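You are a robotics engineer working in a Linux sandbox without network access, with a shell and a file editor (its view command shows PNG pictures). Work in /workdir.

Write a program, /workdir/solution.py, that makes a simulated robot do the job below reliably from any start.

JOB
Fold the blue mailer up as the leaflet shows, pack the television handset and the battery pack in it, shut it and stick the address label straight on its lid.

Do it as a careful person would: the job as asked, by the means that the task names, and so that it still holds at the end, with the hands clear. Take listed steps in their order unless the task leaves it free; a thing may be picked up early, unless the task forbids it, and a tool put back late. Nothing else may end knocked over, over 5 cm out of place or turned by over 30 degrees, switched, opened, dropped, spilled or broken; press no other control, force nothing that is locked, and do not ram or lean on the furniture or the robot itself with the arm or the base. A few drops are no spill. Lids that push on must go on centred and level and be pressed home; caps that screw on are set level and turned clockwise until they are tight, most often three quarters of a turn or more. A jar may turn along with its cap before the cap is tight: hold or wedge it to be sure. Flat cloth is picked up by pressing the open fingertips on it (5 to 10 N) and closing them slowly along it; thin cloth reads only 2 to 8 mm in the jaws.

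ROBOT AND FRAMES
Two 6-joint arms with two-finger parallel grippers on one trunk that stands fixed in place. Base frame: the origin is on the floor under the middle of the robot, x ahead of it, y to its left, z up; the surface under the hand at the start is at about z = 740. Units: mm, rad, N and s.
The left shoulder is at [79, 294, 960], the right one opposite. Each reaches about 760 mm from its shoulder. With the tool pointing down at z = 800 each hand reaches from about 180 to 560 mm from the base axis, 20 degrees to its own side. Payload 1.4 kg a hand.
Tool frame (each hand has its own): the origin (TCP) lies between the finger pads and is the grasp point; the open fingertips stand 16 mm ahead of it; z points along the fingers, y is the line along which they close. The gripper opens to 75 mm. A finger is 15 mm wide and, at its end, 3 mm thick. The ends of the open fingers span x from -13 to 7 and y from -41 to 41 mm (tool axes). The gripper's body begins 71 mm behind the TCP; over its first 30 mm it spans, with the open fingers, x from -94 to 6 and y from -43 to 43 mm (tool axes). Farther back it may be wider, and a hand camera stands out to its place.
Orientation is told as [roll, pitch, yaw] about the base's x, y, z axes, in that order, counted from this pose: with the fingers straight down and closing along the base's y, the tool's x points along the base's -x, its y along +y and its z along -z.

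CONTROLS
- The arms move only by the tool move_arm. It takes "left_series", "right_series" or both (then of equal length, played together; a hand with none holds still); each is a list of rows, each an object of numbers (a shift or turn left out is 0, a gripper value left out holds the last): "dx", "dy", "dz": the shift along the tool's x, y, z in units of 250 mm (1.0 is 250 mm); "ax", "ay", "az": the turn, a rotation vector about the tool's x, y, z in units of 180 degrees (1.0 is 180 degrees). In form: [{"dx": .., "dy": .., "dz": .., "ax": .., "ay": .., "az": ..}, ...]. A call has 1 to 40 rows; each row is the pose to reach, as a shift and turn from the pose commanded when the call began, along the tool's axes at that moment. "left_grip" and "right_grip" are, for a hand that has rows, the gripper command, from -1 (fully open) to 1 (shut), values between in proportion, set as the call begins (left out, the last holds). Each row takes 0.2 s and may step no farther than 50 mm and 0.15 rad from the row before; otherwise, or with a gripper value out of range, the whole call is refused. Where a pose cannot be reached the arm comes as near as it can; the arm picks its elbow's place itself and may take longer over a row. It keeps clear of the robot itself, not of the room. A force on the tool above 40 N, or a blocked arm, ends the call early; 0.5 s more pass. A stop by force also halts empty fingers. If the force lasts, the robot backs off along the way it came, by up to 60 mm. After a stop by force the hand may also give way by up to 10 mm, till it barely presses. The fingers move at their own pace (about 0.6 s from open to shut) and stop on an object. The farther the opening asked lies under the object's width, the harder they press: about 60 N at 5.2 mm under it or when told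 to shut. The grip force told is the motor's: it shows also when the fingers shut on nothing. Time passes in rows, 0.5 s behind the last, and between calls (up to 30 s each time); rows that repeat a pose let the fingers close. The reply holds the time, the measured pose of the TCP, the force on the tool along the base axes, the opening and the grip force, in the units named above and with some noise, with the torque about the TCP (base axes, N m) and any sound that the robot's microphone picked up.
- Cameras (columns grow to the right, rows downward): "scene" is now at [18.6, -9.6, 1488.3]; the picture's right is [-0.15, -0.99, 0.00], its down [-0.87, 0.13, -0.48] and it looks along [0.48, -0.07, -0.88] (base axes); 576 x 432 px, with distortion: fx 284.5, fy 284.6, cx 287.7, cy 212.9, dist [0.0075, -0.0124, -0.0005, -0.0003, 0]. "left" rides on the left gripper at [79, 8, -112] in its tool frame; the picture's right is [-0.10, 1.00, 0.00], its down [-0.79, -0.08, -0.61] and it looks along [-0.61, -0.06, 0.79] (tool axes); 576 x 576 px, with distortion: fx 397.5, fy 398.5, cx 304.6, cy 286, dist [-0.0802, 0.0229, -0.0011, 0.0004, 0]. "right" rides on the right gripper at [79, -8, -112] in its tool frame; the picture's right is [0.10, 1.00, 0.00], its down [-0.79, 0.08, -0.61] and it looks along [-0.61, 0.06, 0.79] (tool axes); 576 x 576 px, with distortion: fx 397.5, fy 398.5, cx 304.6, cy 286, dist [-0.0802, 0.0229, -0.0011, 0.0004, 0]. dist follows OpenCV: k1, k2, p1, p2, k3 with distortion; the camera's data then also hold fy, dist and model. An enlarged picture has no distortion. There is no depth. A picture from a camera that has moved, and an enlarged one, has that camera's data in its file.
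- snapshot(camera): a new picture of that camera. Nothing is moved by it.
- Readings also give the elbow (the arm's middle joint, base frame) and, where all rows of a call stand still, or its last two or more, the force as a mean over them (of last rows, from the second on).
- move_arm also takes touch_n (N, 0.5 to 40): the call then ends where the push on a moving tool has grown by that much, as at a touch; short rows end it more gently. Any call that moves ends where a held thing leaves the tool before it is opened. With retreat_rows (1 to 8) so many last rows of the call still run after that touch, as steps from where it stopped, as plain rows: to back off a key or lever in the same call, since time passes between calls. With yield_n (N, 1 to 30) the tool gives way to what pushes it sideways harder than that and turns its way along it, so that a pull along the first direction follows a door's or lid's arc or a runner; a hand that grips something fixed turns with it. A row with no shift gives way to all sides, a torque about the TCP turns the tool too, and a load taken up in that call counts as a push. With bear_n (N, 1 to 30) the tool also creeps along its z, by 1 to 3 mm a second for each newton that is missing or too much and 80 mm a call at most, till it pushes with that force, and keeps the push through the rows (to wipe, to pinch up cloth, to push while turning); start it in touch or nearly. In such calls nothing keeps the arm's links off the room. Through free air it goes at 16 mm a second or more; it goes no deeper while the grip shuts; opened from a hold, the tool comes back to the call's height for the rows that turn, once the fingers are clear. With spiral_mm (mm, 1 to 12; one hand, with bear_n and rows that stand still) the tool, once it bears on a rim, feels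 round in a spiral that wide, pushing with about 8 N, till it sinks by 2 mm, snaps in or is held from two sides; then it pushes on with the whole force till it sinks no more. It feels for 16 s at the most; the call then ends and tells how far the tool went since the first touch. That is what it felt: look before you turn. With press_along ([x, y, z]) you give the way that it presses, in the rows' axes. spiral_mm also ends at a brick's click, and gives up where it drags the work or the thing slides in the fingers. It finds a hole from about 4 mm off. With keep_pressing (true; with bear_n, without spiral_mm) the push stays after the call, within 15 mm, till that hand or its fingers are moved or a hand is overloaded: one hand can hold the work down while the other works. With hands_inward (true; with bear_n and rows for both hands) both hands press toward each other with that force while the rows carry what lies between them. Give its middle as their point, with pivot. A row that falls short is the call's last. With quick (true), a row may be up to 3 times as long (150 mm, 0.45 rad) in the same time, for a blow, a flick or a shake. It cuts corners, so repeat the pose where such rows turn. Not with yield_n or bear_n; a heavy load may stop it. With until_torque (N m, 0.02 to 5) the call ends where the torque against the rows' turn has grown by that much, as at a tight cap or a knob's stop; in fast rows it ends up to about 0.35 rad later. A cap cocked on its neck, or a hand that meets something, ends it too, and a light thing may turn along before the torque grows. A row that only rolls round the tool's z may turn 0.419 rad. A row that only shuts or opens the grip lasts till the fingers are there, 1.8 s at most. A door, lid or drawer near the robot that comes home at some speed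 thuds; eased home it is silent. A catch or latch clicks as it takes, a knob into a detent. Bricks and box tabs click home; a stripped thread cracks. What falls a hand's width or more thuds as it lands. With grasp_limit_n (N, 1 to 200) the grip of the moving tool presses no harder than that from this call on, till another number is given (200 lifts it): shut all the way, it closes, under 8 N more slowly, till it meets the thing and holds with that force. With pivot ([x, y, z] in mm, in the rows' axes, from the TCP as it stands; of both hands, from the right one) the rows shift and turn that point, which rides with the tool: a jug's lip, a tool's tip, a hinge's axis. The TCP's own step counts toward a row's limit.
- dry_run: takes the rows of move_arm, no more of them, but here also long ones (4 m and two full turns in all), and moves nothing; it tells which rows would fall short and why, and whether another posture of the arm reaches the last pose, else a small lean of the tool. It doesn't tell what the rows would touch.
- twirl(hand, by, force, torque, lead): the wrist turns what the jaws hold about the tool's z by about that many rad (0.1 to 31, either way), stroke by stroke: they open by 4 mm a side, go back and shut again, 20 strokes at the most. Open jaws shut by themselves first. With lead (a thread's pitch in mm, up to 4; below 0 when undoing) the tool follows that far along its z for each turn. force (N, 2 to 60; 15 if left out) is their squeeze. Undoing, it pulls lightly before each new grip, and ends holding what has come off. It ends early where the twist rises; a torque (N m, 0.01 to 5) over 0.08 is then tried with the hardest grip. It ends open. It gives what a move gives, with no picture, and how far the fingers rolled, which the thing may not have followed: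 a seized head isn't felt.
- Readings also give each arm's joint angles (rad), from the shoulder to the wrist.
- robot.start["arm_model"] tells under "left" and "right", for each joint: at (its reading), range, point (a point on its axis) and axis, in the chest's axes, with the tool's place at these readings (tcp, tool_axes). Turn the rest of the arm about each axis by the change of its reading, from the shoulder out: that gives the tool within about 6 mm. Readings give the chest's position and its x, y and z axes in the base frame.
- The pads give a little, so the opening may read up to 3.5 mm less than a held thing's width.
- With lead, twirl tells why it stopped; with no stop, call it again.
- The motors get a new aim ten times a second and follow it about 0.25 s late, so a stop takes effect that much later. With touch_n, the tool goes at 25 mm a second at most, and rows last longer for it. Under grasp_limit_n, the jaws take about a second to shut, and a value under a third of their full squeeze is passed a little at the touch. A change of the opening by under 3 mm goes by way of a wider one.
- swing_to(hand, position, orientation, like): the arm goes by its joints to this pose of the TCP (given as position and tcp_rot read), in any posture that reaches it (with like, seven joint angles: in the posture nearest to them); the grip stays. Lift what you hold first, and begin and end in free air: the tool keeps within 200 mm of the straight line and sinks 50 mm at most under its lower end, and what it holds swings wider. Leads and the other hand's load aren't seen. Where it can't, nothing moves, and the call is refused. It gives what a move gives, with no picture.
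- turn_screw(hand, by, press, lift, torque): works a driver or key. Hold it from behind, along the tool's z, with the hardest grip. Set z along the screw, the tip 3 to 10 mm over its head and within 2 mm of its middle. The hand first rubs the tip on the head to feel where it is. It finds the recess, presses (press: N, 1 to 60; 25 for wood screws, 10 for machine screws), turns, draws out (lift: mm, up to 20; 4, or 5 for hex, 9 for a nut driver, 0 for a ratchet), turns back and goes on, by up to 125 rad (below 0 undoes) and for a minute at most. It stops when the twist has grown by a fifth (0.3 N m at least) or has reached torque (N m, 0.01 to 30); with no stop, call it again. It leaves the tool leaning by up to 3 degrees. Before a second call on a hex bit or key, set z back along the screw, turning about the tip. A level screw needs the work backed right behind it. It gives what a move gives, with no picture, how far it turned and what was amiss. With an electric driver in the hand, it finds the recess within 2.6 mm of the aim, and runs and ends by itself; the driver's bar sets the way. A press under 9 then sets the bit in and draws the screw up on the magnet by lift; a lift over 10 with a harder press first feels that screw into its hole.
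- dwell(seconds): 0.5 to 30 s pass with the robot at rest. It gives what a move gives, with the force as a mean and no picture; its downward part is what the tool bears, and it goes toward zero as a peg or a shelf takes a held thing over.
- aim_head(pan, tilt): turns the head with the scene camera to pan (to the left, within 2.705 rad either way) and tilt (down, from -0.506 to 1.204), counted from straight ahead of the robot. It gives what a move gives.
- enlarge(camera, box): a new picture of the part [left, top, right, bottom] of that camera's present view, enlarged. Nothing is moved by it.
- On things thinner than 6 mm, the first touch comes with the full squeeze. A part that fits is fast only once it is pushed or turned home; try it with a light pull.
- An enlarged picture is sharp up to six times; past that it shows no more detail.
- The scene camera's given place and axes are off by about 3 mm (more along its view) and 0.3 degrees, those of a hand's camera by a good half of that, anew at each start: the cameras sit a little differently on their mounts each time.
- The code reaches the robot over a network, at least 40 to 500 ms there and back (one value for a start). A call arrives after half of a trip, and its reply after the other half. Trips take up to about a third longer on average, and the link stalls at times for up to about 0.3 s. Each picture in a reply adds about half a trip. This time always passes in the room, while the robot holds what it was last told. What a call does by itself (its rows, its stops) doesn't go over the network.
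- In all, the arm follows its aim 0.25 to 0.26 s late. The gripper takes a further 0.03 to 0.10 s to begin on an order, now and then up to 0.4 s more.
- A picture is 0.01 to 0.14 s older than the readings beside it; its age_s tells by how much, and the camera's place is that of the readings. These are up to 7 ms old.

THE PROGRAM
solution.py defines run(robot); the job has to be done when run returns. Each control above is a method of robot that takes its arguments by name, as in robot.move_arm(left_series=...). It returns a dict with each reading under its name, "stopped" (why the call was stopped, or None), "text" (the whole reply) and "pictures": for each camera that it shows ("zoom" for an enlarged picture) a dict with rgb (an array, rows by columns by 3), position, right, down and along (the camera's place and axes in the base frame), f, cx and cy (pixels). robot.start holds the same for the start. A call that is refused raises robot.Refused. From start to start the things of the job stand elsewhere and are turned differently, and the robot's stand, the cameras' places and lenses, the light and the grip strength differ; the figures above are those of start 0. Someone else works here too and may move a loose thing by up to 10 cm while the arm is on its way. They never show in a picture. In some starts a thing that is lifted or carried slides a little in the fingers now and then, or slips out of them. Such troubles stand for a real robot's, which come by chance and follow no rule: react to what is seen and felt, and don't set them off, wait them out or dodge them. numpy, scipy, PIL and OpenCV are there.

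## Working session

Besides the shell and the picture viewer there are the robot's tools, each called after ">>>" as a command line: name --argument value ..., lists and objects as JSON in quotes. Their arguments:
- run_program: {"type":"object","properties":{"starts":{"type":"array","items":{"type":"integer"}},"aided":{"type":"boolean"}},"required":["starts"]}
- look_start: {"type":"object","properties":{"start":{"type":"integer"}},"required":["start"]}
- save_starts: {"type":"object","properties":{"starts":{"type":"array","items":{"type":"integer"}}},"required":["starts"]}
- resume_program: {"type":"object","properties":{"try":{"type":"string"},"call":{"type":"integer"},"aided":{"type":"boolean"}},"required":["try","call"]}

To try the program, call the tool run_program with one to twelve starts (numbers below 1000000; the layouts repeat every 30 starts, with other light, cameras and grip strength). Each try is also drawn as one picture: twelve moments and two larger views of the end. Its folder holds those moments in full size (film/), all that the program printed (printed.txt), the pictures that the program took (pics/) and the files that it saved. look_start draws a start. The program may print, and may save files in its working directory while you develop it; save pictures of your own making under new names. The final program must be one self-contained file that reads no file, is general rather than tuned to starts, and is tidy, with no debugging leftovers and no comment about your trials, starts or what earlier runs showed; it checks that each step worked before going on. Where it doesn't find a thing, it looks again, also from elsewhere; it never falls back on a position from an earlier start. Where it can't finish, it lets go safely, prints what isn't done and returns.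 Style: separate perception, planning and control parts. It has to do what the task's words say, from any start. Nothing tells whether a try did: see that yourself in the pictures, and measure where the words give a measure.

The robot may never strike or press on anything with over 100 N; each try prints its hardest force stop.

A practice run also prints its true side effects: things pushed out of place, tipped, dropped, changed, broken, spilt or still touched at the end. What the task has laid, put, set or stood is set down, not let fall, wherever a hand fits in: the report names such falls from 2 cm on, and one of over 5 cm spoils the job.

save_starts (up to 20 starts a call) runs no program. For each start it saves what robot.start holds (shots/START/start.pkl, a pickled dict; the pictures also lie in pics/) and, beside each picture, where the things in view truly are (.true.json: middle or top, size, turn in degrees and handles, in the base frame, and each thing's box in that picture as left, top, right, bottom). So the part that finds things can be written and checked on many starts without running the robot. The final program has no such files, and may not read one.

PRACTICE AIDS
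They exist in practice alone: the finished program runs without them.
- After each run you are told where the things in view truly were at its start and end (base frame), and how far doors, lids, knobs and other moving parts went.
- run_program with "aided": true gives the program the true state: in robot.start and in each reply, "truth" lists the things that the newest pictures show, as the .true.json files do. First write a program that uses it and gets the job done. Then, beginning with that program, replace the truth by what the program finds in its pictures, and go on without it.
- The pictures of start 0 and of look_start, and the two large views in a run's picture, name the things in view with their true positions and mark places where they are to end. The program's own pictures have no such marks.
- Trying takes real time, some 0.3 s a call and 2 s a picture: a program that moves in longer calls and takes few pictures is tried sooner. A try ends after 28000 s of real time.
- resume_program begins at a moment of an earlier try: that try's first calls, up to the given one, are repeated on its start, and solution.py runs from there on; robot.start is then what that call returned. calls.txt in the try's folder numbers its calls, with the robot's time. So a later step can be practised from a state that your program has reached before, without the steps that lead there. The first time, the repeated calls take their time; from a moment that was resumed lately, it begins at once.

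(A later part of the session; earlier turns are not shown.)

```bash
cd /workdir && cat src/h_label.py src/i_run.py dev/aided.py dev/r15.py
```

```text
    # ---- the label ----

    def choose_label_grasp(self, label):
        """A grasp that the right hand reaches both at the feeder and at the box, and the box's place."""
        slack = self.hands[RIGHT].slack
        for grasp, place in label_grasps():
            ways = on_label(label, grasp)
            ways += [ways[-1].moved(70 * UP)]
            ways += [laying_label(Mailer(replace(place, yaw=place.yaw + off), {}), grasp, slope)
                     for off in (-7, 7) for slope in (46, 10)]
            if all(slack(way) > 6 for way in ways):
                return grasp, place
        raise Setback("the label is out of reach")

    def turn_box(self, goal):
        goal = replace(goal, yaw=self.mailer.place.yaw + wrap(goal.yaw - self.mailer.place.yaw))
        self.slide([self.mailer.place, goal], {side: vec(76 * side, 0, LABEL_SPOT[2]) for side in SIDES})
        self.mailer.place = goal

    def take_label(self, label, grasp):
        before, astride, lifting, shut = on_label(label, grasp)
        self.go({RIGHT: [before.moved(UP * 40), before]}, {RIGHT: 40}, step=45, free=True)
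        self.go({RIGHT: [astride.moved(rows=3)]}, step=12)
        self.go({RIGHT: [lifting.moved(rows=2)]}, {RIGHT: 22})
        self.go({RIGHT: [shut.moved(rows=5)]}, {RIGHT: 0}, grasp_limit_n=200)
        self.go({RIGHT: [shut.moved(label.axes @ vec(24, 0, 75))]}, step=7)

    def lay_label(self, grasp):
        """Set the label's far end on the lid, roll it down and pin it while the fingers leave."""
        mailer, back = self.mailer, self.mailer.place.axes @ -V
        above = laying_label(mailer, grasp, 46)
        pin = mailer.way(LABEL_SPOT + 18 * V, tool(-U, 45, unit(U - 0.3 * V)))
        self.go({RIGHT: [above.moved(UP * 45), above.moved(UP * 12)],
                 LEFT: [pin.moved(mailer.place.axes @ vec(-110, 30, 60))]}, {LEFT: 0}, free=True)
        DEV.get("hook", lambda *_: 0)("label above")  # DEV
        self.go({RIGHT: [above] + [laying_label(mailer, grasp, slope) for slope in between(46, 11, 8)]}, step=5)
        self.go({LEFT: [pin.moved(UP * 22)]}, free=True)
        self.bear({LEFT: pin}, 7)
        DEV.get("hook", lambda *_: 0)("pinned")  # DEV
        way = self.hands[RIGHT].way
        self.body.insist({RIGHT: [way.moved(rows=3)]}, {RIGHT: 14})
        self.body.insist({RIGHT: [way.moved(back * 26), way.moved(back * 36 + UP * 25)]}, step=6)
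        self.lift_off(SIDES, 35)

    def rub_label(self):
        """Hold the box and stroke the label down, lane by lane from its middle."""
        mailer, middle = self.mailer, vec(self.label.x, self.label.y, LABEL_SPOT[2])
        holder = mailer.way((-66, 0, LABEL_SPOT[2]), tool(-U, 40, U))
        ways = [mailer.way(middle + vec(u, v, 0), tool(U, 0), -5 * UP) for u, v in (
            (0, 10), (0, -37), (21, -37), (21, 37), (0, 37), (0, 10), (0, 37), (-21, 37), (-21, -37))]
        self.reach({LEFT: holder.moved(UP * 16), RIGHT: ways[0].moved(UP * 16)}, dict.fromkeys(SIDES, 0))
        self.bear({LEFT: holder, RIGHT: ways[0]}, 7)
        self.go({RIGHT: ways}, step=12)
        self.lift_off(SIDES)
        self.rubbed = True

    def stick_label(self):
        """Fetch the label and lay it on the lid, once the box stands where the hand can do that."""
        label = self.locate(LABEL)
        grasp, place = self.choose_label_grasp(label)
        if not self.lies_at(place, 25, 7):
            return self.turn_box(place)
        self.go({RIGHT: [on_label(label, grasp)[0].moved(UP * 50)]}, {RIGHT: OPEN}, step=45, free=True)
        label = self.locate_closely(LABEL, label) or label
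        self.take_label(label, grasp)
        self.lay_label(grasp)

    # ---- choosing the next step from what is seen ----

    def lies_at(self, goal, within=14.0, turned=5.0):
        place = self.mailer.place
        return place.distance(goal) < within and abs(wrap(place.yaw - goal.yaw)) < turned

    def falls_short(self, crease, least, step):
        """Whether a crease needs a step; with each attempt a little less will do."""
        return self.mailer.angles[crease] < least - 3 * self.attempts[step.name]

    def next_fold(self):
        """The next step toward the open tray; None once that stands."""
        angles = self.mailer.angles
        if angles["back"] < 35:
            if not self.lies_at(FLAT_PLACE):
                return Step("slide the blank near", partial(self.shift_to, FLAT_PLACE))
            if angles["wing", RIGHT] < 17:
                return Step("raise a wing", self.open_wing, {("wing", RIGHT): 28})
            return Step("raise the lid", self.raise_lid, {"back": 45, "lid": 0, ("wing", RIGHT): 28})
        if self.locked or max(angles["outer", side] for side in SIDES) > 20:
            return self.next_side_wall()
        if not self.lies_at(WORK_PLACE, 12 + 2 * self.attempts["slide the blank"]):
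            return Step("slide the blank", partial(self.shift_to, WORK_PLACE))
        back = Step("fold the back wall", self.fold_back_wall, {"back": 82, "lid": -33, ("wing", RIGHT): 22}
                    | {("back ear", side): -12 for side in SIDES})
        front = Step("fold the front wall", self.fold_front_wall, {"front": 82})
        for wall, step in (("back", back), ("front", front)):
            untouched = max(angles[wall + " ear", side] for side in SIDES) < 25
            if untouched and self.falls_short(wall, 77, step):
                return step
        for side in (LEFT, RIGHT):
            name = HAND_NAME[side]
            nudge = Step(f"free the {name} back ear", partial(self.nudge_back_ear, side), {("back ear", side): 38})
            if self.falls_short(("back ear", side), 24, nudge):
                return nudge
            walls = [wall for wall in ("front", "back") if angles[wall + " ear", side] < 72]
            if walls:
                return Step(f"fold the {name} ears", partial(self.fold_ears, side, walls),
                            {(wall + " ear", side): 89 for wall in walls})
        return self.next_side_wall()

    def next_side_wall(self):
        for side in (side for side in SIDES if side not in self.locked):
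            name, outer, top, inner = HAND_NAME[side], ("outer", side), ("top", side), ("inner", side)
            angles, rolled = self.mailer.angles, {outer: 90, top: 90, inner: 90}
            press = Step(f"press the {name} wall home", partial(self.press_side_wall, side), rolled)
            stands = angles[outer] > 80 and angles[top] + angles[inner] > 160
            if self.body.clicks >= TABS or stands and self.attempts[press.name] > 2:
                self.locked.add(side)
                self.body.clicks = 0
                continue
            if self.locked and not self.lies_at(WORK_PLACE, 14 + 3 * self.attempts["slide the tray"], 6):
                return Step("slide the tray", partial(self.bring_tray, WORK_PLACE))
            if stands:
                return press
            if angles[outer] > 33 and angles[top] + angles[inner] > 38:
                return Step(f"lock the {name} wall", partial(self.lock_side_wall, side), rolled)
            return Step(f"raise the {name} wall", partial(self.raise_side_wall, side), {outer: 52, top: 33, inner: 33})
        return None

    def next_packing(self):
        for thing in (HANDSET, BATTERY):
            if thing not in self.packed:
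                if self.holder or not self.lies_at(WORK_PLACE, 22, 7):
                    return Step("slide the tray", partial(self.bring_tray, WORK_PLACE))
                return Step(f"pack the {thing.name}", partial(self.fetch, thing))
        return None

    def fetch(self, thing):
        place = self.locate(thing)
        if self.choose_grasp(place, PACKING[thing][0], (PACKING[thing][1],)) is None:
            self.stow(thing, place)
            place = self.locate(thing)
        self.pack(thing, place)
        self.packed.add(thing)

    def next_shutting(self):
        """The next step toward the shut lid; None once it is shut."""
        angles = self.mailer.angles
        slope = angles["back"] + angles["lid"]
        if slope > 174:
            return None
        if slope < 100:
            jobs = [("flap", 52, RIGHT, LID_PLACES, Step("fold the tuck flap", self.fold_flap, {"flap": 63}))]
            for side in SIDES:
                wing, name = ("wing", side), HAND_NAME[side]
                jobs += [(wing, 45, side, WING_PLACES,
                          Step(f"turn the {name} wing", partial(self.fold_wing, side), {wing: 58})),
                         (wing, 85, side, LID_PLACES,
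                          Step(f"crease the {name} wing", partial(self.flatten_wing, side), {wing: 92}))]
            for crease, least, side, places, step in jobs:
                if not self.falls_short(crease, least, step):
                    continue
                if self.holder == -side and self.lies_at(places[side], 20, 7):
                    return step
                return Step("slide the tray to " + step.name, partial(self.bring_tray, places[side], -side))
        if self.holder or not self.lies_at(SHUT_PLACE, 20, 6):
            return Step("slide the tray", partial(self.bring_tray, SHUT_PLACE))
        if slope < 122:
            return Step("crease the lid", self.crease_lid, {"back": 90, "lid": 48})
        return Step("tuck the lid in", self.tuck_flap, {"back": 91, "lid": 90, "flap": 88})

    def next_labelling(self):
        if self.label is None:
            return Step("stick the label on", self.stick_label)
        return None if self.rubbed else Step("rub the label down", self.rub_label)

    def take_stock(self, picture):
        """Note what is in the open tray, or where the label is on the shut lid."""
        place, angles = self.mailer.place, self.mailer.angles
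        slope = angles["back"] + angles["lid"]
        if len(self.locked) == len(SIDES) and slope < 100:
            log("   inside", [round(share_inside(picture, place, t), 2) for t in PACKING])  # DEV
        if slope > 165:
            self.label = label_on_lid(picture, place, LABEL_SPOT[2] + 2)
            log("   label", self.label)  # DEV

    def work_through(self, choose):
        """Do the steps that are chosen, looking after each, until none is left."""
        self.attempts.clear()
        while step := choose():
            self.attempts[step.name] += 1
            if self.attempts[step.name] > MOST_ATTEMPTS:
                raise Setback(f"the attempts to {step.name} failed")
            log(f"--- {step.name} (call {DEV['n']})")  # DEV
            try:
                step.act()
            except Setback as setback:
                print(f"Trying to {step.name}: {setback}.")
                log("!!! setback", setback)  # DEV
                self.recover()
            self.take_stock(self.persist(partial(self.look, step.expected)))
            DEV.get("after", lambda *_: 0)(self, step)  # DEV

    def recover(self):
        """Put down what is carried, let go of the card and draw both hands back."""
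        self.holder = None
        if self.carried and self.hands[LEFT].gap > 30:
            with suppress(Setback):
                self.lay_aside(self.hands[LEFT].point() + 10 * UP)
        self.carried = None
        for side, hand in self.hands.items():
            with suppress(Setback):
                unloaded = Way(hand.point(), hand.pose()[1], rows=3)
                self.body.insist({side: [unloaded]}, {side: min(hand.gap + 14, OPEN)}, grasp_limit_n=200)
                if hand.point()[2] < TABLE + 120:
                    back = hand.way.moved(-45 * hand.way.axes @ UP)
                    self.body.insist({side: [back, self.overhead(side, back, 130)]}, step=20)

    def persist(self, act):
        """Try something until it works."""
        for attempts_left in reversed(range(MOST_ATTEMPTS)):
            try:
                return act()
            except Setback as setback:
                log("!!! setback", setback)  # DEV
                self.recover()
                if not attempts_left:
                    raise
                print(f"Trying again: {setback}.")

    def survey(self, stations):
        self.find_blank()
        self.calibrate(stations(self.mailer.place))

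    def clear_table(self):
        for thing in (HANDSET, BATTERY):
            self.locate(thing)
        for thing in (HANDSET, BATTERY):
            if in_the_way(thing, self.things[thing]):
                self.stow(thing, self.things[thing])

    def prepare(self):
        """Calibrate the hands, clear the table and bring the blank to where it is folded."""
        self.body.call("aim_head", pan=0.0, tilt=1.07)
        self.persist(partial(self.survey, first_stations))
        self.persist(self.clear_table)
        self.persist(partial(self.square_up, FLAT_PLACE))
        self.persist(partial(self.survey, working_stations))


def run(robot):
    job = Job(robot)
    stages = {"fold the tray": job.next_fold, "pack it": job.next_packing,
              "shut it": job.next_shutting, "label it": job.next_labelling}
    undone = list(stages)
    try:
        job.prepare()
        for name, choose in stages.items():
            job.work_through(choose)
            undone.remove(name)
        print(f"Done; the label is {abs(job.label.yaw):.0f} degrees off straight.")
    except Setback as setback:
        print(f"Giving up, as {setback}. Not done: {', '.join(undone)}.")
        job.recover()
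    with suppress(Setback):
        job.park()
from copy import deepcopy
def biased(j,name='blue mailer'):
    t=true_place(name); b=getattr(j,'frames',None)
    if not b: return t
    T,E=Place(*b[:3]),Place(*b[3:]); return Place(*E.world(T.local(t.origin))[:2],t.yaw+E.yaw-T.yaw)
def save_look(j,pictures,kind,**more):
    P=[dict(png=cv2.imencode('.png',p.raw['rgb'])[1],data={k:v for k,v in p.raw.items() if k!='rgb'},position=p.position,axes=p.axes) for p in pictures]
    pickle.dump(dict(pictures=P,truth=deepcopy(DEV['truth']),n=DEV['n'],bias=None,frames=getattr(j,'frames',None),hands={s:(h.pose(),h.gap) for s,h in j.hands.items()},**more),open(f"{kind}_{DEV['n']:04d}.pkl",'wb'))
_init=Picture.__init__
def _pinit(self,data): _init(self,data); self.raw=data
Picture.__init__=_pinit
_look=Job.look
def aided_look(self, expected={}):
    if type(self.body.robot).__name__ == 'Sim':
        self.body.call('snapshot', camera='scene'); self.mailer = Mailer(true_place(), true_angles()); DEV['place'] = self.mailer.place; return
    DEV['n0']=DEV['n']; return _look(self,expected)
Job.look = aided_look
def fresh_truth(): return {k:a for k,a in true_angles().items() if DEV['truth'].get('blue mailer '+TRUTHNAME[k],{}).get('n',-1)>DEV['n0']}
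def seen(j,pictures,expected,place,angles,agreement):
    m=j.mailer; save_look(j,pictures,'look',prior=(dict(vars(m.place)),dict(m.angles)),expected=expected,holder=j.holder,n0=DEV['n0'],got=(dict(vars(place)),angles))
    o=f"## ({place.x:.0f},{place.y:.0f},{place.yaw:.0f}) {agreement:.2f}"; T={}
    if 'blue mailer' in DEV['truth']:
        t=biased(j); e=vec(place.x-t.x,place.y-t.y,wrap(place.yaw-t.yaw)); T=fresh_truth(); tilt=DEV['truth']['blue mailer'].get('tilt')
        if np.abs(e*(1,1,1.5)).max()>2.5: o+=f' err{e}'
        if tilt: o+=f' tilt{tilt}'
    A=true_angles(); P=dict(zip(CREASES,pack_angles(A)))
    for k,a in zip(CREASES,pack_angles(angles)):
        off=k in T and abs(a-P[k])>6
        if off or abs(a-dict(zip(CREASES,pack_angles(m.angles)))[k])>3 or k in expected: o+=f' {SHORT[k]}={a:.0f}'+(f'!{P[k]:.0f}' if off else '')+(f"(t{A['top',k[1]]:.0f})" if k[0]=='inner' and k in T and a>20 else '')
    log(o)
def mend(j):
    m=j.mailer; DEV['place']=m.place
    if 'blue mailer' not in DEV['truth']: return
    t=biased(j); T=fresh_truth(); A=true_angles()
    if t.distance(m.place)>12 or abs(wrap(t.yaw-m.place.yaw))>6: log('!!! mended place'); m.place=DEV['place']=t
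    for k,a,b in zip(CREASES,pack_angles(m.angles),pack_angles(A)):
        if k in T and abs(a-b)>20:
            log('!!! mended',SHORT[k]); m.angles[k]=A[k]
            if k[0]=='inner': m.angles['top',k[1]]=A['top',k[1]]
DEV['seen']=seen; DEV['mend']=mend
_find=find_thing
def find_thing(picture,thing,near=None):
    got=_find(picture,thing,near); j=DEV['job']; t=biased(j,thing.name) if thing.name in DEV['truth'] else None
    if t and thing is LABEL: t.yaw-=90
    save_look(j,[picture],'thing',thing=thing.name,near=near and vars(near))
    log('   found',thing.name,'near' if near else '',got and (vec(got.x,got.y,got.yaw),t and vec(got.x-t.x,got.y-t.y,wrap(got.yaw-t.yaw,180))))
    return got
def set_bias(j):
    if 'blue mailer' not in DEV['truth']: return
    t=true_place(); p=j.mailer.place; j.frames=(t.x,t.y,t.yaw,p.x,p.y,t.yaw+wrap(p.yaw-t.yaw)); log('bias',vec(*j.frames[3:])-j.frames[:3])
def things(j):
    for n in('television handset','battery pack','address label'):
        t=DEV['truth'].get(n)
        if t and DEV['n']-t['n']<8 and true_place().distance(true_place(n))<130: log('   ',n,true_place().local(vec(*t['centre'])).round(),round(wrap(t['yaw']-true_place().yaw)),t.get('tilt'))
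QUIET=('scene','hand','park','checkpoint','bear','withdraw','calibrate','reach','lift_off','locate','take','grip_tray','release_tray','let_go','lay_aside','twist_ear','fold_wing','fold_flap','grip_wing','release_wing','wait','crease','hold_for')
def after(j,step):
    if 'pack' in step.name or 'label' in step.name: things(j)
    if 'slide' not in step.name: checkpoint(j,str(DEV['n']+1))
    if time.time()-DEV['t0']>DEV.get('cap',3600): raise TimeoutError('cap')
def hook(name):
    j=DEV['job']
    if name in('label above','pinned'): save_look(j,[j.eyes.scene(j.mailer.place.world(np.array([(-130,-120,0),(130,120,120),(-130,120,120),(130,-120,0)]))),j.eyes.hand(RIGHT)],name.replace(' ','_'),mailer=dict(vars(j.mailer.place)))
_prepare=Job.prepare
def prepare(j):
    DEV['job']=j; _prepare(j); set_bias(j); checkpoint(j,'flat')
Job.prepare=prepare
def begin(): DEV.update(quiet=QUIET,after=after,hook=hook,t0=time.time()); log(time.ctime())
def rest(j):
    for c in(j.next_fold,j.next_packing,j.next_shutting,j.next_labelling): j.work_through(c)
    j.park()
_run=run
@guarded
def run(robot):
    begin(); _run(robot)
```

```bash
cd /workdir && cat src/b_tray.py; sed -n 1,90p src/b_perception.py
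```

```text
# ======================================================================================
# Perception: the place of the mailer and the angles of its creases
# ======================================================================================

NAMES = list(PANELS)
DIRECTIONS = 12             # in which edges are looked for
EDGE_FLOOR = 0.3            # the strength below which a missing edge counts against a fit


def _panel_map():
    """The number of the panel at each mm of the flat blank."""
    numbers = np.full((600, 600), -1, np.int32)
    for index, panel in enumerate(PANELS.values()):
        cv2.fillPoly(numbers, [np.round((panel.outline[:, 1::-1] + 300) * 16).astype(np.int32)], index, shift=4)
    return numbers


def _edge_pieces():
    """Short pieces of the panels' edges: their panels, their two ends and how well they show."""
    owners, ends, weights = [], [], []
    for index, (name, panel) in enumerate(PANELS.items()):
        for a, b in zip(panel.outline, np.roll(panel.outline, -1, 0)):
            cuts = np.linspace(a, b, int(np.ceil(np.linalg.norm(b - a) / 11)) + 1)
            for pair in zip(cuts, cuts[1:]):
                u, v, _ = (np.mean(pair, 0) + 1.2 * np.cross(unit(b - a), UP) + 300).round().astype(int)
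                neighbour = NAMES[PANEL_MAP[u, v]] if PANEL_MAP[u, v] >= 0 else name
                if PANELS[neighbour].parent != name:
                    owners.append(index)
                    ends.append(pair)
                    weights.append(0.5 if neighbour == panel.parent else 1.0)
    return np.array(owners), np.array(ends), np.array(weights)


PANEL_MAP = _panel_map()
PIECE_OWNERS, PIECE_ENDS, PIECE_WEIGHTS = _edge_pieces()
CORNER_OWNERS = np.concatenate([[index] * len(panel.outline) for index, panel in enumerate(PANELS.values())])
CORNERS = np.vstack([panel.outline for panel in PANELS.values()])
CORNER_SPLITS = np.flatnonzero(np.diff(CORNER_OWNERS)) + 1


class Shape:
    """The mailer at a place and with its creases at some angles, in the base frame."""

    def __init__(self, place, angles):
        frames = panel_frames(angles)
        self.axes = place.axes @ np.array([frames[name][0] for name in NAMES])
        self.shifts = place.world([frames[name][1] for name in NAMES])
        self.corners = (self.axes[CORNER_OWNERS] @ CORNERS[..., None])[..., 0] + self.shifts[CORNER_OWNERS]
        self.ends = PIECE_ENDS @ self.axes[PIECE_OWNERS].transpose(0, 2, 1) + self.shifts[PIECE_OWNERS, None]

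    def hidden(self, eye):
        """Which pieces of the edges are behind panels, as seen from a point."""
        eyes = (eye - self.shifts)[:, None] @ self.axes
        rays = (self.ends.mean(1) - eye) @ self.axes
        share = (CARD / 2 - eyes[..., 2]) / (rays[..., 2] + 1e-9)
        u, v = (np.clip(eyes[..., i] + share * rays[..., i] + 300.5, 0, 599).astype(int) for i in range(2))
        before = (share > 0) & ((1 - share) * np.abs(rays[..., 2]) > 1.0)
        return (before & (PANEL_MAP[u, v] == np.arange(len(NAMES))[:, None])).any(0)


def hand_mask(picture, hands):
    """The pixels that hands, each given by its TCP, axes and opening, may cover."""
    finger = ((8, -1, 18), (8, 6, 18), (-13, 6, 18), (-13, -1, 18), (12, 18, -42),
              (22, -1, -66), (22, 33, -66), (-25, 33, -66), (-25, -1, -66))
    body = [(x, y, z) for x in (-95, 25) for y in (-65, 65) for z in (-64, -110, -190)]
    mask = np.zeros(picture.light.shape, np.float32)
    for tcp, axes, gap in hands:
        for part in [body] + [[(x, side * (gap / 2 + y), z) for x, y, z in finger] for side in SIDES]:
            points = tcp + np.array(part) @ axes.T
            points = points[(points - picture.position) @ picture.axes[:, 2] > 20]
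            if len(points):
                cv2.fillConvexPoly(mask, cv2.convexHull(picture.project(points).astype(np.int32)), 1)
    return mask


class Evidence:
    """What one picture says of where card is, and of where edges are."""

    def __init__(self, picture, hands):
        self.picture = picture
        self.scale = picture.focal[0] / np.linalg.norm(picture.position - vec(400, 0, TABLE + 40))
        card = ramp(picture.blue, 0.25, 0.55)
        dark = ramp(picture.light, 0.75, 0.5) * ramp(picture.green, -0.03, -0.08)
        unknown = cv2.morphologyEx(np.maximum(dark, hand_mask(picture, hands)) * (1 - card),
                                   cv2.MORPH_OPEN, np.ones((5, 5)))
        unknown = cv2.dilate(unknown, np.ones((5, 5)))
        self.card = cv2.resize((2 * card - 1) * (1 - unknown), None, fx=0.5, fy=0.5, interpolation=cv2.INTER_AREA)
        self.table = (self.card < -0.5) & (cv2.resize(np.abs(picture.green), self.card.shape[::-1]) < 0.06)
        self.edges = np.vstack([(layer - EDGE_FLOOR) * (1 - unknown) for layer in self._edge_layers()])

    def _edge_layers(self):
        """For each direction, from 0 to 1, how strong an edge runs along it."""
        colours = np.log(self.picture.rgb + 10)
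        dx, dy = (cv2.Sobel(colours, -1, *order, scale=1 / 8) for order in ((1, 0), (0, 1)))
        xx, xy, yy = (cv2.GaussianBlur((a * b).mean(2), (0, 0), 1.2) for a, b in ((dx, dx), (dx, dy), (dy, dy)))
        for angle in np.arange(DIRECTIONS) * 360 / DIRECTIONS:
            across = np.sqrt(np.maximum(np.float32(cos(angle)) * (yy - xx) - np.float32(2 * sin(angle)) * xy, 0))
            keen = (across ** 2 / (np.hypot(yy - xx, 2 * xy) + 1e-9)) ** 2
            strength = keen * across / (across + 0.025)
            yield cv2.GaussianBlur(strength, (0, 0), 1.0)

    def outline(self, shape, picture):
        """The pixels of the card's layer that a shape covers."""
        mask = np.zeros(self.card.shape, np.uint8)
        for corners in np.split(np.round(picture.project(shape.corners) * 8 - 4).astype(np.int32), CORNER_SPLITS):
            cv2.fillConvexPoly(mask, corners, 1, shift=4)
        return mask

    def area(self, mask):
        """By how many square mm card outweighs what is not card, under a mask."""
        return cv2.mean(self.card, mask)[0] * cv2.countNonZero(mask) * 4 / self.scale ** 2

    def agreement(self, shape):
        """From 0 to 1, how much of the card at and round a shape the shape accounts for."""
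        mask = self.outline(shape, self.picture)
        card = (self.card > 0.5) & (cv2.dilate(mask, np.ones((25, 25))) > 0)
        return (card & (mask > 0)).sum() / max((card | (mask > 0) & self.table).sum(), 1)

    def score(self, shape, tilt):
        """How well a shape agrees with the picture, if the camera is turned a little."""
        picture = self.picture.moved(np.r_[0, 0, 0, self.picture.axes @ np.radians(tilt)])
        area = self.area(self.outline(shape, picture))
        ends = picture.project(shape.ends)
        middles, runs = ends.mean(1), ends[:, 1] - ends[:, 0]
        shown = ((middles > 1) & (middles < picture.size - 2)).all(1) & ~shape.hidden(picture.position)
        layer = np.round(np.arctan2(runs[:, 1], runs[:, 0]) * DIRECTIONS / np.pi) % DIRECTIONS
        middles[:, 1] += layer * picture.size[1]
        strengths = np.where(shown, picture.sample(self.edges, middles[None])[0], 0)
        return area / 6 + strengths @ (PIECE_WEIGHTS * np.hypot(*runs.T)) / self.scale


CREASES = ["back", "lid", "front", "flap"] + [(part, side) for part in (
    "outer", "inner", "wing", "front ear", "back ear") for side in SIDES]
RANGES = {"back": (0, 104), "lid": (-52, 100), "front": (0, 104), "flap": (-8, 112), "outer": (0, 104),
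          "inner": (0, 184), "wing": (-8, 120), "front ear": (-24, 112), "back ear": (-24, 112)}
LINKED = [("back", "lid"), ("lid", "flap")] + [(("outer", side), ("inner", side)) for side in SIDES]


def pack_angles(angles):
    """The angles as unknowns of a fit; the two creases at a side wall's top count as one."""
    return vec(*(angles[name] + (angles["top", name[1]] if name[0] == "inner" else 0) for name in CREASES))


def unpack_angles(values):
    angles = dict(zip(CREASES, values.tolist()))
    for side in SIDES:
        angles["top", side] = angles["inner", side] = angles["inner", side] / 2
    return angles


class MailerFit:
    """Finds the mailer in pictures (the head's first) from a place and guesses of its angles.

    The unknowns are the place, the angles, and a small turn of each hand's camera.
    """
    ANGLES = slice(3, 3 + len(CREASES))

    def __init__(self, views, place, guesses):
        self.views = views
        self.guesses = np.array([pack_angles(angles) for angles in guesses])
        self.count = self.ANGLES.stop + 3 * (len(views) - 1)
        starts = [np.r_[place.x, place.y, place.yaw, guess, np.zeros(3 * len(views) - 3)] for guess in self.guesses]
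        self.values = max(starts, key=self.score)

    def score(self, values):
        shape = Shape(Place(*values[:3]), unpack_angles(values[self.ANGLES]))
        tilts = np.r_[0, 0, 0, values[self.ANGLES.stop:]].reshape(-1, 3)
        surprise = np.abs(values[self.ANGLES] - self.guesses).min(0)
        return (sum(view.score(shape, tilt) for view, tilt in zip(self.views, tilts))
                - (22 * surprise / (surprise + 25)).sum() - 6 * (tilts ** 2).sum())

    def move(self, *names):
        """A unit change of one crease, which a second one may undo."""
        change = np.zeros(self.count)
        change[[3 + CREASES.index(name) for name in names]] = (1, -1)[:len(names)]
        return change

    def shift(self, reach):
        """Search within some mm of the place, by the head's picture alone."""
        view, angles = self.views[0], unpack_angles(self.values[self.ANGLES])

        def overlap(place):
            return view.area(view.outline(Shape(Place(*place), angles), view.picture))

        start = max((self.values[:3] + (x, y, 0) for x in (0, -reach, reach) for y in (0, -reach, reach)), key=overlap)
        found = np.r_[climb(overlap, start, np.diag([16, 16, 8.0]), 4)[0], self.values[3:]]
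        self.values = max((self.values, found), key=self.score)

    def aim(self):
        steps = np.eye(self.count)[self.ANGLES.stop:] * 0.6
        self.values = climb(self.score, self.values, steps, 1)[0]

    def scan(self):
        """Try each crease through its whole range, and each of the guesses for it."""
        for names in [(name,) for name in CREASES] + LINKED:
            move, index = self.move(*names), CREASES.index(names[0])
            low, high = RANGES[names[0] if names[0] in RANGES else names[0][0]]
            angles = np.r_[np.arange(low, high + 1, 6), self.guesses[:, index], self.values[3 + index]]
            self.values = max((self.values + move * (a - self.values[3 + index]) for a in angles), key=self.score)

    def refine(self, rounds):
        eye = np.eye(self.count)
        steps = np.vstack([eye[:3] * vec(2, 2, 0.8)[:, None], eye[self.ANGLES] * 3, eye[self.ANGLES.stop:] * 0.3]
                          + [3 * self.move(*names) for names in LINKED])
        self.values = climb(self.score, self.values, steps, rounds)[0]

    def solve(self, reach):
        """The place, the angles, and how well they agree with the head's picture."""
        self.shift(reach)
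        self.aim()
        for rounds in (1, 3):
            self.scan()
            self.refine(rounds)
        place, angles = Place(*self.values[:3]), unpack_angles(self.values[self.ANGLES])
        return place, angles, self.views[0].agreement(Shape(place, angles))


def share_inside(picture, place, thing):
    """How much of a thing's top shows in the open tray."""
    view = TopView(picture, CARD + thing.top, 2.0, place.origin[:2] - 130, place.origin[:2] + 130)
    u, v, _ = np.abs(place.local(view.points)).transpose(2, 0, 1)
    yellow = (view.green > 0.3) & (view.blue < -0.6)
    dark = (view.light < 0.6) & (view.blue < 0.3) & ~yellow
    shown = cv2.morphologyEx(np.uint8(yellow if thing is BATTERY else dark), cv2.MORPH_OPEN, np.ones((3, 3)))
    return shown[(u < 90) & (v < 53)].sum() * 4 / (thing.length * thing.width)


def label_on_lid(picture, place, height):
    """The label's place in the frame of the shut mailer, its yaw being its skew; None if it is not there."""
    u, v = np.mgrid[-95:96.0, -58:59.0]
    pixels = picture.project(place.world(np.dstack([u, v, np.full(u.shape, height)])))
    paper = (picture.sample(picture.blue, pixels) < 0.5) & (picture.sample(picture.light, pixels) > 0.75)
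    paper &= (np.abs(u) < 88) & (np.abs(v) < 52)
    paper = cv2.morphologyEx(np.uint8(paper), cv2.MORPH_OPEN, np.ones((3, 3)))
    patches = cv2.findContours(cv2.morphologyEx(paper, cv2.MORPH_CLOSE, np.ones((7, 7))),
                               cv2.RETR_EXTERNAL, cv2.CHAIN_APPROX_NONE)[0]
    patch = max(patches, key=cv2.contourArea, default=None)
    if patch is None or cv2.contourArea(patch) < 0.5 * LABEL.length * LABEL.width:
        return None
    (column, row), _, skew = cv2.minAreaRect(patch)
    return Place(row - 95, column - 58, -wrap(skew, 90))


# ======================================================================================
# Perception: pictures, the flat blank and the calibration of the hands against it
# ======================================================================================

CARD_TINT = 0.75            # log(blue / red) of the card, over that of the table


class Picture:
    """A picture with its camera's lens and place, and its colours measured against the table's."""

    def __init__(self, data):
        self.rgb = cv2.GaussianBlur(data["rgb"].astype(np.float32), (0, 0), 0.7)
        self.position = vec(*data["position"])
        self.axes = Rotation.from_matrix(
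            np.column_stack([data["right"], data["down"], data["along"]])).as_matrix()
        self.focal = vec(data["f"], data.get("fy", data["f"]))
        self.centre = vec(data["cx"], data["cy"])
        self.distortion = data.get("dist", np.zeros(5))
        self.size = vec(*self.rgb.shape[1::-1])
        self.reading = None
        red, green, blue = np.log(self.rgb + 6).transpose(2, 0, 1)
        layers = np.dstack([blue - red, 2 * green - red - blue, self.rgb.sum(2)])
        table = self._table_colour(layers)
        self.blue = (layers[..., 0] - table[0]) / CARD_TINT
        self.green = layers[..., 1] - table[1]
        self.light = layers[..., 2] / table[2]

    def _table_colour(self, layers):
        """The colour that the greener of the plain pixels on the table top have."""
        x, y = np.mgrid[270:640:4.0, -560:460:4.0]
        seen = self.sample(layers, self.project(np.stack([x, y, x * 0 + TABLE], -1))).reshape(-1, 3)
        plain = seen[(np.abs(seen[:, 0]) < 0.3) & (seen[:, 2] > 150) & (seen[:, 1] > 0.05)]
        if len(plain) < 30:
            return vec(0, 0.14, np.percentile(layers[..., 2], 80))
        return np.median(plain[plain[:, 1] >= np.percentile(plain[:, 1], 25)], 0)

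    def moved(self, change):
        """The same picture with its camera shifted and turned (mm, rad)."""
        other = copy(self)
        other.position = self.position + change[:3]
        other.axes = rotation(change[3:]) @ self.axes
        return other

    def project(self, points):
        local = (points - self.position) @ self.axes
        flat = np.clip(local[..., :2] / np.maximum(local[..., 2:], 1), -1.3, 1.3)
        k1, k2, p1, p2, k3 = self.distortion
        x, y = flat[..., 0], flat[..., 1]
        r2 = x * x + y * y
        gain = 1 + r2 * (k1 + r2 * (k2 + r2 * k3))
        bent = np.stack([x * gain + 2 * p1 * x * y + p2 * (r2 + 2 * x * x),
                         y * gain + 2 * p2 * x * y + p1 * (r2 + 2 * y * y)], -1)
        return bent * self.focal + self.centre

    def sample(self, layer, pixels):
        """A layer's values at pixels; not a number outside the picture."""
        pixels = pixels.astype(np.float32)
        return cv2.remap(layer, pixels[..., 0], pixels[..., 1], cv2.INTER_LINEAR,
                         borderMode=cv2.BORDER_CONSTANT, borderValue=np.nan)


class TopView:
    """A picture laid out on a level plane: rows run along x and columns along y."""

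    def __init__(self, picture, height, cell, low=(100, -680), high=(860, 680)):
        self.low, self.cell = vec(*low), cell
        x, y = np.meshgrid(np.arange(low[0], high[0], cell), np.arange(low[1], high[1], cell),
                           indexing="ij")
        self.points = np.stack([x, y, np.full(x.shape, TABLE + height)], -1)
        pixels = picture.project(self.points)
        self.blue, self.green, self.light = (
            picture.sample(layer, pixels) for layer in (picture.blue, picture.green, picture.light))
        self.card = self.blue > 0.5
        self.table = (np.abs(self.blue) < 0.2) & (self.green > -0.08) & (self.light > 0.5)


def blank_mask(yaw, cell, radius):
    """The flat blank turned by a yaw, on a square grid round the middle of its base."""
    mask = np.zeros((2 * radius + 1,) * 2, np.uint8)
    for panel in PANELS.values():
        corners = (panel.outline @ turn(UP, yaw).T)[:, 1::-1] / cell + radius
        cv2.fillPoly(mask, [np.round(corners * 16).astype(np.int32)], 1, shift=4)
    return mask


def match_blank(picture, near=None):
    """A coarse place of the flat blank, anywhere or near a given one; None if there is none."""
    cell, radius = 5.0, 62
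```

```bash
cd /workdir && cat /tmp/t1.py dev/ld.py; ls runs/08[34]_*/thing_*.pkl | wc -l; ls shots | head -50; cat dev/h.py | head -70
```

```text
exec(open('/workdir/dev/ld.py').read())
import sys
rows=[[]]
for a in sys.argv[1:]:
    s,n=a.split(':'); f=sorted(glob.glob(f'/workdir/runs/084_start{s}/thing_*.pkl'))[int(n)]
    d,P=load(f); p=P[0]; th=[t for t in (HANDSET,BATTERY,LABEL) if t.name==d['thing']][0]
    im=np.clip(p.rgb,0,255).astype(np.uint8).copy()
    DEV['v']=1; near=d['near'] and Place(**d['near']); print(f); got=_find(p,th,near)
    for pl,c in ((near,(255,255,0)),(got,(255,0,255))):
        if pl: cv2.polylines(im,[np.round(p.project(pl.world(corners(th)[:4]))).astype(np.int32)],True,c,1,cv2.LINE_AA)
    if len(rows[-1])==4: rows.append([])
    rows[-1].append(im)
sheet(rows,420)
exec(open('/workdir/dev/h.py').read())
import pickle,glob
def load(f):
    d=pickle.load(open(f,'rb')); P=[]
    for p in d['pictures']:
        q=Picture(dict(p['data'],rgb=cv2.imdecode(p['png'],1))); q.position,q.axes=p['position'],p['axes']; P.append(q)
    return d,P
def truth_of(d):
    T=d['truth']; t=T['blue mailer']; b=d['bias'] or (0,0,0)
    A={k:T.get('blue mailer '+n,{'now':0.0})['now'] for k,n in TRUTHNAME.items()}
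    fresh={k for k,n in TRUTHNAME.items() if T.get('blue mailer '+n,{}).get('n',-1)>d['n0']}
    if d.get('frames'):
        T_,E_=Place(*d['frames'][:3]),Place(*d['frames'][3:]); return Place(*E_.world(T_.local(vec(*t['centre'])))[:2],t['yaw']+E_.yaw-T_.yaw),A,fresh
    return Place(t['centre'][0]+b[0],t['centre'][1]+b[1],t['yaw']+b[2]),A,fresh
def overlay(p,place,A,col=(255,255,0),im=None):
    im=np.clip(p.rgb,0,255).astype(np.uint8).copy() if im is None else im; F=panel_frames(A)
    for k,q in PANELS.items():
        px=p.project(place.world(q.outline@F[k][0].T+F[k][1])); cv2.polylines(im,[np.round(px*16).astype(np.int32)],True,col,1,cv2.LINE_AA,4)
    return im
def sheet(rows,h=400,out='/workdir/pics/s.png'):
    R=[np.hstack([cv2.resize(i,(int(i.shape[1]*h/i.shape[0]),h),interpolation=cv2.INTER_AREA) for i in r]) for r in rows]; w=max(r.shape[1] for r in R)
    Image.fromarray(np.vstack([np.pad(r,((0,0),(0,w-r.shape[1]),(0,0))) for r in R])).save(out)
216
0
1
10
11
12
13
14
15
16
17
18
19
2
3
4
5
6
7
8
9
import glob
open('/tmp/all.py','w').write(''.join(open(f).read() for f in sorted(glob.glob('/workdir/src/*.py'))))
for f_ in ['/tmp/all.py','/workdir/dev/dev.py','/workdir/dev/sim.py','/workdir/dev/aided.py']: exec(compile(open(f_).read(),f_,'exec'))
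from PIL import Image,ImageDraw
DEV['echo']=True
ITEMS=[('television handset',(136,42,18),Place(380,380,30),.11,(30,30,30)),('battery pack',(60,45,16),Place(520,360,10),.08,(230,200,30))]
def film(sim,calls=None,n=12,eye=(-250,-420,330),at=(0,20,50),cols=4,size=(380,300),f=560,out='/workdir/pics/s.png',place=None,times=None):
    F=[x for x in sim.frames if calls is None or calls[0]<=x[1]<=calls[1]]; P=place or sim.place()[0]; ims=[]
    for i in (np.linspace(0,len(F)-1,n).round().astype(int) if times is None else [np.argmin([abs(x[0]-t) for x in F]) for t in times]):
        im=Image.fromarray(sim.draw(P.world(eye),P.world(at),size,f,F[i][2])); ImageDraw.Draw(im).text((3,3),f'[{F[i][1]}] {F[i][0]:.1f}',fill=(200,0,0),font_size=14); ims.append(np.array(im))
    while len(ims)%cols: ims.append(ims[0]*0)
    Image.fromarray(np.vstack([np.hstack(ims[k:k+cols]) for k in range(0,len(ims),cols)])).save(out)
class Eyes:
    def __init__(s,body): pass
def keep(sim,j,name):
    pickle.dump((sim.save(),{s:(tuple(h.told[:4]),vars(h.told.way),h.sag) for s,h in j.hands.items()}),open(f'/tmp/state_{name}.pkl','wb'))
def back(sim,j,name):
    st,H=pickle.load(open(f'/tmp/state_{name}.pkl','rb')); sim.load(st); r=sim.reply()
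    for s,h in j.hands.items(): h.read(r); h.told=Row(*H[s][0],Way(**H[s][1])); h.sag=H[s][2]
    j.look()
exec(open('/workdir/dev/clear.py').read())
DEV['quiet']=('park','aided_look','reach','bear')
class Kin(Sim):
    """no physics: the arms stand where they are told, less the push"""
    def run(s,T,path):
        for h in s.arms:
            if path and h in path: s.qc[h]=path[h][-1]
            s.d.qpos[s.jq[h]]=s.qc[h] if not hasattr(s,'job') else s.goal.get(h,s.qc[h])
        mujoco.mj_kinematics(s.m,s.d)
def kin(place,angles,items=()):
    sim=Kin(place,items); j=Job(sim); sim.job=j; sim.goal={}; rows0=j.body._rows
    def rows(ways):
        r=rows0(ways)
        for s in r: sim.goal[HAND_NAME[s]]=r[s][-1].goal
        return r
    j.body._rows=rows; j.park(gaps={1:0,-1:0}); sim.set_angles(angles); j.look(); return sim,j
Kin.__name__='Sim'
def scan(tag,angles,f,places):
    """plan a step without physics at several places; print the worst margins"""
    global log
    old=log; out=[]
    for P in places:
        near={}
        def log(*a):
            if str(a[0]).strip()=='NEAR':
                for k,v in a[1].items():
                    if v[0]<near.get(k,(99,))[0]: near[k]=v
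        try: sim,j=kin(Place(*P),angles); f(j); r=''
        except Setback as e: r=str(e)[4:]
        out.append(f"{P}: {r} "+' '.join(f'{k}={v[0]}'+(' '+v[2] if len(v)>2 else '') for k,v in near.items()))
    log=old; print(tag,' | '.join(out))
```

```bash
cd /workdir && cat dev/dev.py; cat /tmp/s2.py
```

```text
# ---- development helpers (never part of the final file) ----
import os, pickle, time
np.set_printoptions(precision=1, suppress=True, linewidth=200)
TRUTHNAME = {'front': 'front wall', 'back': 'back wall', 'lid': 'lid', 'flap': 'tuck flap'}
SHORT = {'front': 'F', 'back': 'B', 'lid': 'L', 'flap': 'T'}
for s_, w_ in ((1, 'right'), (-1, 'left')):
    for k_, t_, a_ in (('front ear', 'front ear', 'fe'), ('back ear', 'back ear', 'be'), ('wing', 'lid wing', 'w'), ('outer', 'outer wall', 'o'), ('top', 'wall top', 't'), ('inner', 'inner wall', 'i')):
        TRUTHNAME[k_, s_] = w_ + ' ' + t_; SHORT[k_, s_] = w_[0].upper() + a_
DEV = {'n': 0, 'truth': {}, 'file': None, 'place': None, 'tag': '', 'echo': False}
def log(*a):
    line = ' '.join(str(x) for x in a)
    if DEV['echo']: print(line); return
    if DEV['file'] is None: DEV['file'] = open('log.txt', 'w')
    DEV['file'].write(line + '\n'); DEV['file'].flush()
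def take_truth(reply):
    for t in reply.get('truth') or []: DEV['truth'][t['name']] = dict(t, n=DEV['n'])
def true_angles():
    return {k: DEV['truth'].get('blue mailer ' + n, {'now': 0.0})['now'] for k, n in TRUTHNAME.items()}
def true_place(name='blue mailer'):
    t = DEV['truth'][name]; return Place(t['centre'][0], t['centre'][1], t['yaw'])
def angle_text(A): return ' '.join(f'{SHORT[k]}={a:.0f}' + '?' * (DEV['truth'].get('blue mailer ' + TRUTHNAME[k], {}).get('n', 0) < DEV['n'] - DEV.get('age', 0)) for k, a in A.items() if abs(a) > 1.5)
def truth_text():
    if 'blue mailer' not in DEV['truth']: return ''
    p = true_place(); return f"box({p.x:.0f},{p.y:.0f},{p.yaw:.0f},t{DEV['truth']['blue mailer'].get('tilt')}) " + angle_text(true_angles())
def trace(body, name, reply):
    import sys
    DEV['n'] += 1; take_truth(reply)
    f = sys._getframe(2); names = []
    while f and len(names) < 2:
        if f.f_code.co_name not in ('go', 'call', 'wait', '<lambda>', '<listcomp>', '<dictcomp>', 'move'): names.append(f.f_code.co_name)
        f = f.f_back
    o = f"[{DEV['n']}] {'<'.join(names)}"
    if 'left_position' in reply:
        P = DEV['place'] or Place(0, 0, 0); o += f" t={reply['t']:.0f}"
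        for h in body.hands.values():
            if np.linalg.norm(h.read_tcp - getattr(h, 'logged', 0)) > 1.5 or abs(h.gap - getattr(h, 'lgap', 0)) > 1.5:
                o += f" |{h.name[0]}{P.local(h.point()).round().astype(int)} P{(h.push() @ P.axes).round(1)} g{h.gap:.0f}"+(f" plan{P.local(h.way.point+h.way.axes@(TIP-h.way.at)).round().astype(int)}{(h.way.force@P.axes).round().astype(int)}" if DEV.get('plan') else ''); h.logged = h.read_tcp; h.lgap = h.gap
        for line in reply['text'].split('\n'):
            if line and not line.startswith(('t:', 'left_', 'right_', 'chest', 'head', 'left joints', 'right joints', 'stops so far')): o += '\n      > ' + line[:200]
    quiet = DEV.get('quiet') and any(q in names[0] for q in DEV['quiet']) and '>' not in o
    if reply.get('truth') and not quiet:
        now = truth_text().split(); o += ' ' + ' '.join(x for x in now if x not in DEV.get('last', ()) and x[-1] != '?'); DEV['last'] = [x.rstrip('?') for x in now]
    if type(body.robot).__name__ == 'Sim': o += '   ' + body.robot.contacts()
    if not quiet: log(o.rstrip())
def guarded(f):
    def run(robot):
        import traceback
        t0 = time.time(); take_truth(robot.start)
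        try: f(robot)
        except Exception as e: log(traceback.format_exc()); print('EXC', repr(e)[:150])
        log('real time', round(time.time() - t0))
    return run
def enc(x, memo):
    t = type(x)
    if t.__name__ in ('Thing',): return ('@thing', x.name)
    if isinstance(x, tuple) and hasattr(x, '_fields'): return ('@nt', t.__name__, [enc(v, memo) for v in x])
    if t is set: return ('@set', [enc(v, memo) for v in x])
    if t in (list, tuple): return t(enc(v, memo) for v in x)
    if t is dict: return ('@dict', [(enc(k, memo), enc(v, memo)) for k, v in x.items()])
    if globals().get(t.__name__) is t and hasattr(x, '__dict__'):
        if id(x) in memo: return ('@ref', id(x))
        memo[id(x)] = 1
        return ('@obj', t.__name__, id(x), {k: enc(v, memo) for k, v in vars(x).items() if k not in ('robot', 'go') and not (t.__name__ == 'Picture' and k in ('rgb', 'blue', 'green', 'light', 'raw'))})
    return x
def dec(x, memo):
    if type(x) is tuple and x and isinstance(x[0], str):
        if x[0] == '@thing': return [t for t in (HANDSET, BATTERY, LABEL, FEEDER) if t.name == x[1]][0]
        if x[0] == '@nt': return globals()[x[1]](*[dec(v, memo) for v in x[2]])
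        if x[0] == '@dict': return {dec(k, memo): dec(v, memo) for k, v in x[1]}
        if x[0] == '@set': return {dec(v, memo) for v in x[1]}
        if x[0] == '@ref': return memo[x[1]]
        if x[0] == '@obj' and x[1] == 'Counter': return Counter()
        if x[0] == '@obj':
            o = memo[x[2]] = object.__new__(globals()[x[1]]); o.__dict__.update({k: dec(v, memo) for k, v in x[3].items()}); return o
    if type(x) in (list, tuple): return type(x)(dec(v, memo) for v in x)
    return x
def checkpoint(job, name):
    if type(job.body.robot).__name__ == 'Sim': return
    job.body.wait(0.5)
    pickle.dump((enc(job, {}), DEV['n'], DEV['truth']), open(f'ck_{name}.pkl', 'wb')); log(f"=== checkpoint {name} at call {DEV['n']}"); print('ck', name, DEV['n'])
def restore(robot, run, name):
    import glob
    x, DEV['n'], DEV['truth'] = pickle.load(open(glob.glob(f'/workdir/runs/{run}*/ck_{name}.pkl')[0], 'rb'))
    job = dec(x, {}); [setattr(h,'lead',np.zeros(6)) for h in job.hands.values()]; job.body.robot = robot; job.body.clicks = 0; DEV['job'] = job; job.go = job.body.go; DEV['place'] = job.mailer.place; take_truth(robot.start)
    for h in job.hands.values():
        before = h.read_tcp; h.read(robot.start); log('restored', h.name, h.read_tcp - before)
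    return job
BALLS=np.array([[93, 1, -121, 8], [89, 0, -35, 6], [-20, -16, -60, 17], [24, -106, -93, -6], [-44, -3, -216, 43], [-152, -44, -94, -6], [-114, 85, -103, -10], [-148, -5, -29, -31], [-118, -8, -197, 25], [-118, 0, -165, 32], [-80, -30, -28, 2], [18, 6, -155, 19], [-56, -27, -180, 14], [-173, -79, -72, -14], [-96, 16, -75, 8], [-32, 5, -176, 31], [-54, -4, -30, 10], [-88, -47, -76, 4]],float); BLINK=[5, 5, 5, 5, 5, 5, 5, 5, 4, 4, 5, 2, 4, 2, 5, 5, 5, 5]
def link_frames(arm,q):
    total,shift,out=np.eye(3),np.zeros(3),[]
    for point,axis,angle in zip(arm.points,arm.axes,q-arm.home):
        step=rotation(axis*angle); shift=shift+total@(point-step@point); total=total@step
        M=np.eye(4); M[:3,:3]=total; M[:3,3]=shift; out.append(M)
    return np.array(out)
def balls(arm,q,cache={}):
    key=arm.points[0,1]>0
    if key not in cache:
        T=np.eye(4); T[:3,3],T[:3,:3]=arm.pose(np.zeros(6)); cache[key]=np.linalg.inv(link_frames(arm,np.zeros(6)))@T
    M=(link_frames(arm,q)@cache[key])[BLINK]; return np.einsum('kij,kj->ki',M[:,:3,:3],BALLS[:,:3])+M[:,:3,3]
def arms_gap(a,b):
    D=np.linalg.norm(a[:,None]-b[None],axis=2)-BALLS[:,3][:,None]-BALLS[:,3][None]; i,j=np.unravel_index(D.argmin(),D.shape)
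    return D.min(),f'{BLINK[i]}{BALLS[i,:3].astype(int).tolist()}>{BLINK[j]}{BALLS[j,:3].astype(int).tolist()}'.replace(' ','')
def check_rows(body,rows):
    worst={}; q={s:h.arm.solve(h.told.tcp,h.told.axes,h.told.goal)[0] for s,h in body.hands.items()}
    for i in range(0,len(next(iter(rows.values())))):
        for s in rows:
            r=rows[s][i]; h=body.hands[s]; q[s]=h.arm.solve(r.tcp,r.axes,q[s])[0]
            for k,x in((h.name+' trunk',trunk_gap(r.tcp,r.axes)+8),(h.name+' joint',np.degrees(np.minimum(q[s]-h.arm.low,h.arm.high-q[s]).min())*4)):
                if x<worst.get(k,(8,))[0]: worst[k]=(round(x),i)
        x,w=arms_gap(*(balls(body.hands[s].arm,q[s]) for s in(LEFT,RIGHT)))
        if x<worst.get('arms',(8,))[0]: worst['arms']=(round(x),i,w)
    if worst: log('   NEAR',worst)
exec(open('/workdir/dev/ld.py').read())
import traceback,sys
os.chdir('/tmp')
sim,j=kin(FLAT_PLACE,{}); DEV['job']=j; j.take_stock=lambda p:0
near={}; WY={}
_cr=check_rows
def check_rows(body,rows):
    _cr(body,rows); f=sys._getframe(2)
    while f.f_code.co_name in('go','insist','reach','bear','lift_off','<lambda>'): f=f.f_back
    for s in rows:
        y=max(-s*body.hands[s].arm.chain(r.goal)[2][2:,1].min() if s>0 else body.hands[s].arm.chain(r.goal)[2][2:,1].max() for r in rows[s][len(rows[s])//3:])
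        if s<0 and y>400: WY[f.f_code.co_name]=max(WY.get(f.f_code.co_name,0),round(y))
def log(*a):
    if str(a[0]).strip()=='NEAR':
        for k,v in a[1].items(): near[k]=min(near.get(k,99),v[0])
    elif str(a[0]).startswith(('---','!!!')): print(str(a[0]).split('(')[0],*a[1:],end=' ')
def look(expected={}):
    j.withdraw(); j.mailer.angles.update(expected)
    if expected.get(('inner',1),0)==90 or expected.get(('inner',-1),0)==90: j.body.clicks=2
    if 'label' in STEP[0] and j.lies_at(j.choose_label_grasp(LP)[1],25,7): j.label=Place(22,0,0)
    print(near or '',WY or ''); near.clear(); WY.clear()
j.look=look; LP=Place(400,-420,200); STEP=['']
j.locate=lambda t:LP if t is LABEL else Place(385,378,180); j.locate_closely=lambda t,n:n
Hand.push=lambda s:s.way.force*3
def grip(side): j.holder=side; j.reach({side:on_side_wall(j.mailer,side,80)},{side:44})
j.grip_tray=grip
def fetch(t): j.packed.add(t)
j.fetch=fetch
for c in(j.next_fold,j.next_packing,j.next_shutting,j.next_labelling):
    STEP[0]=c.__name__
    try: j.work_through(c)
    except Exception: traceback.print_exc()
```

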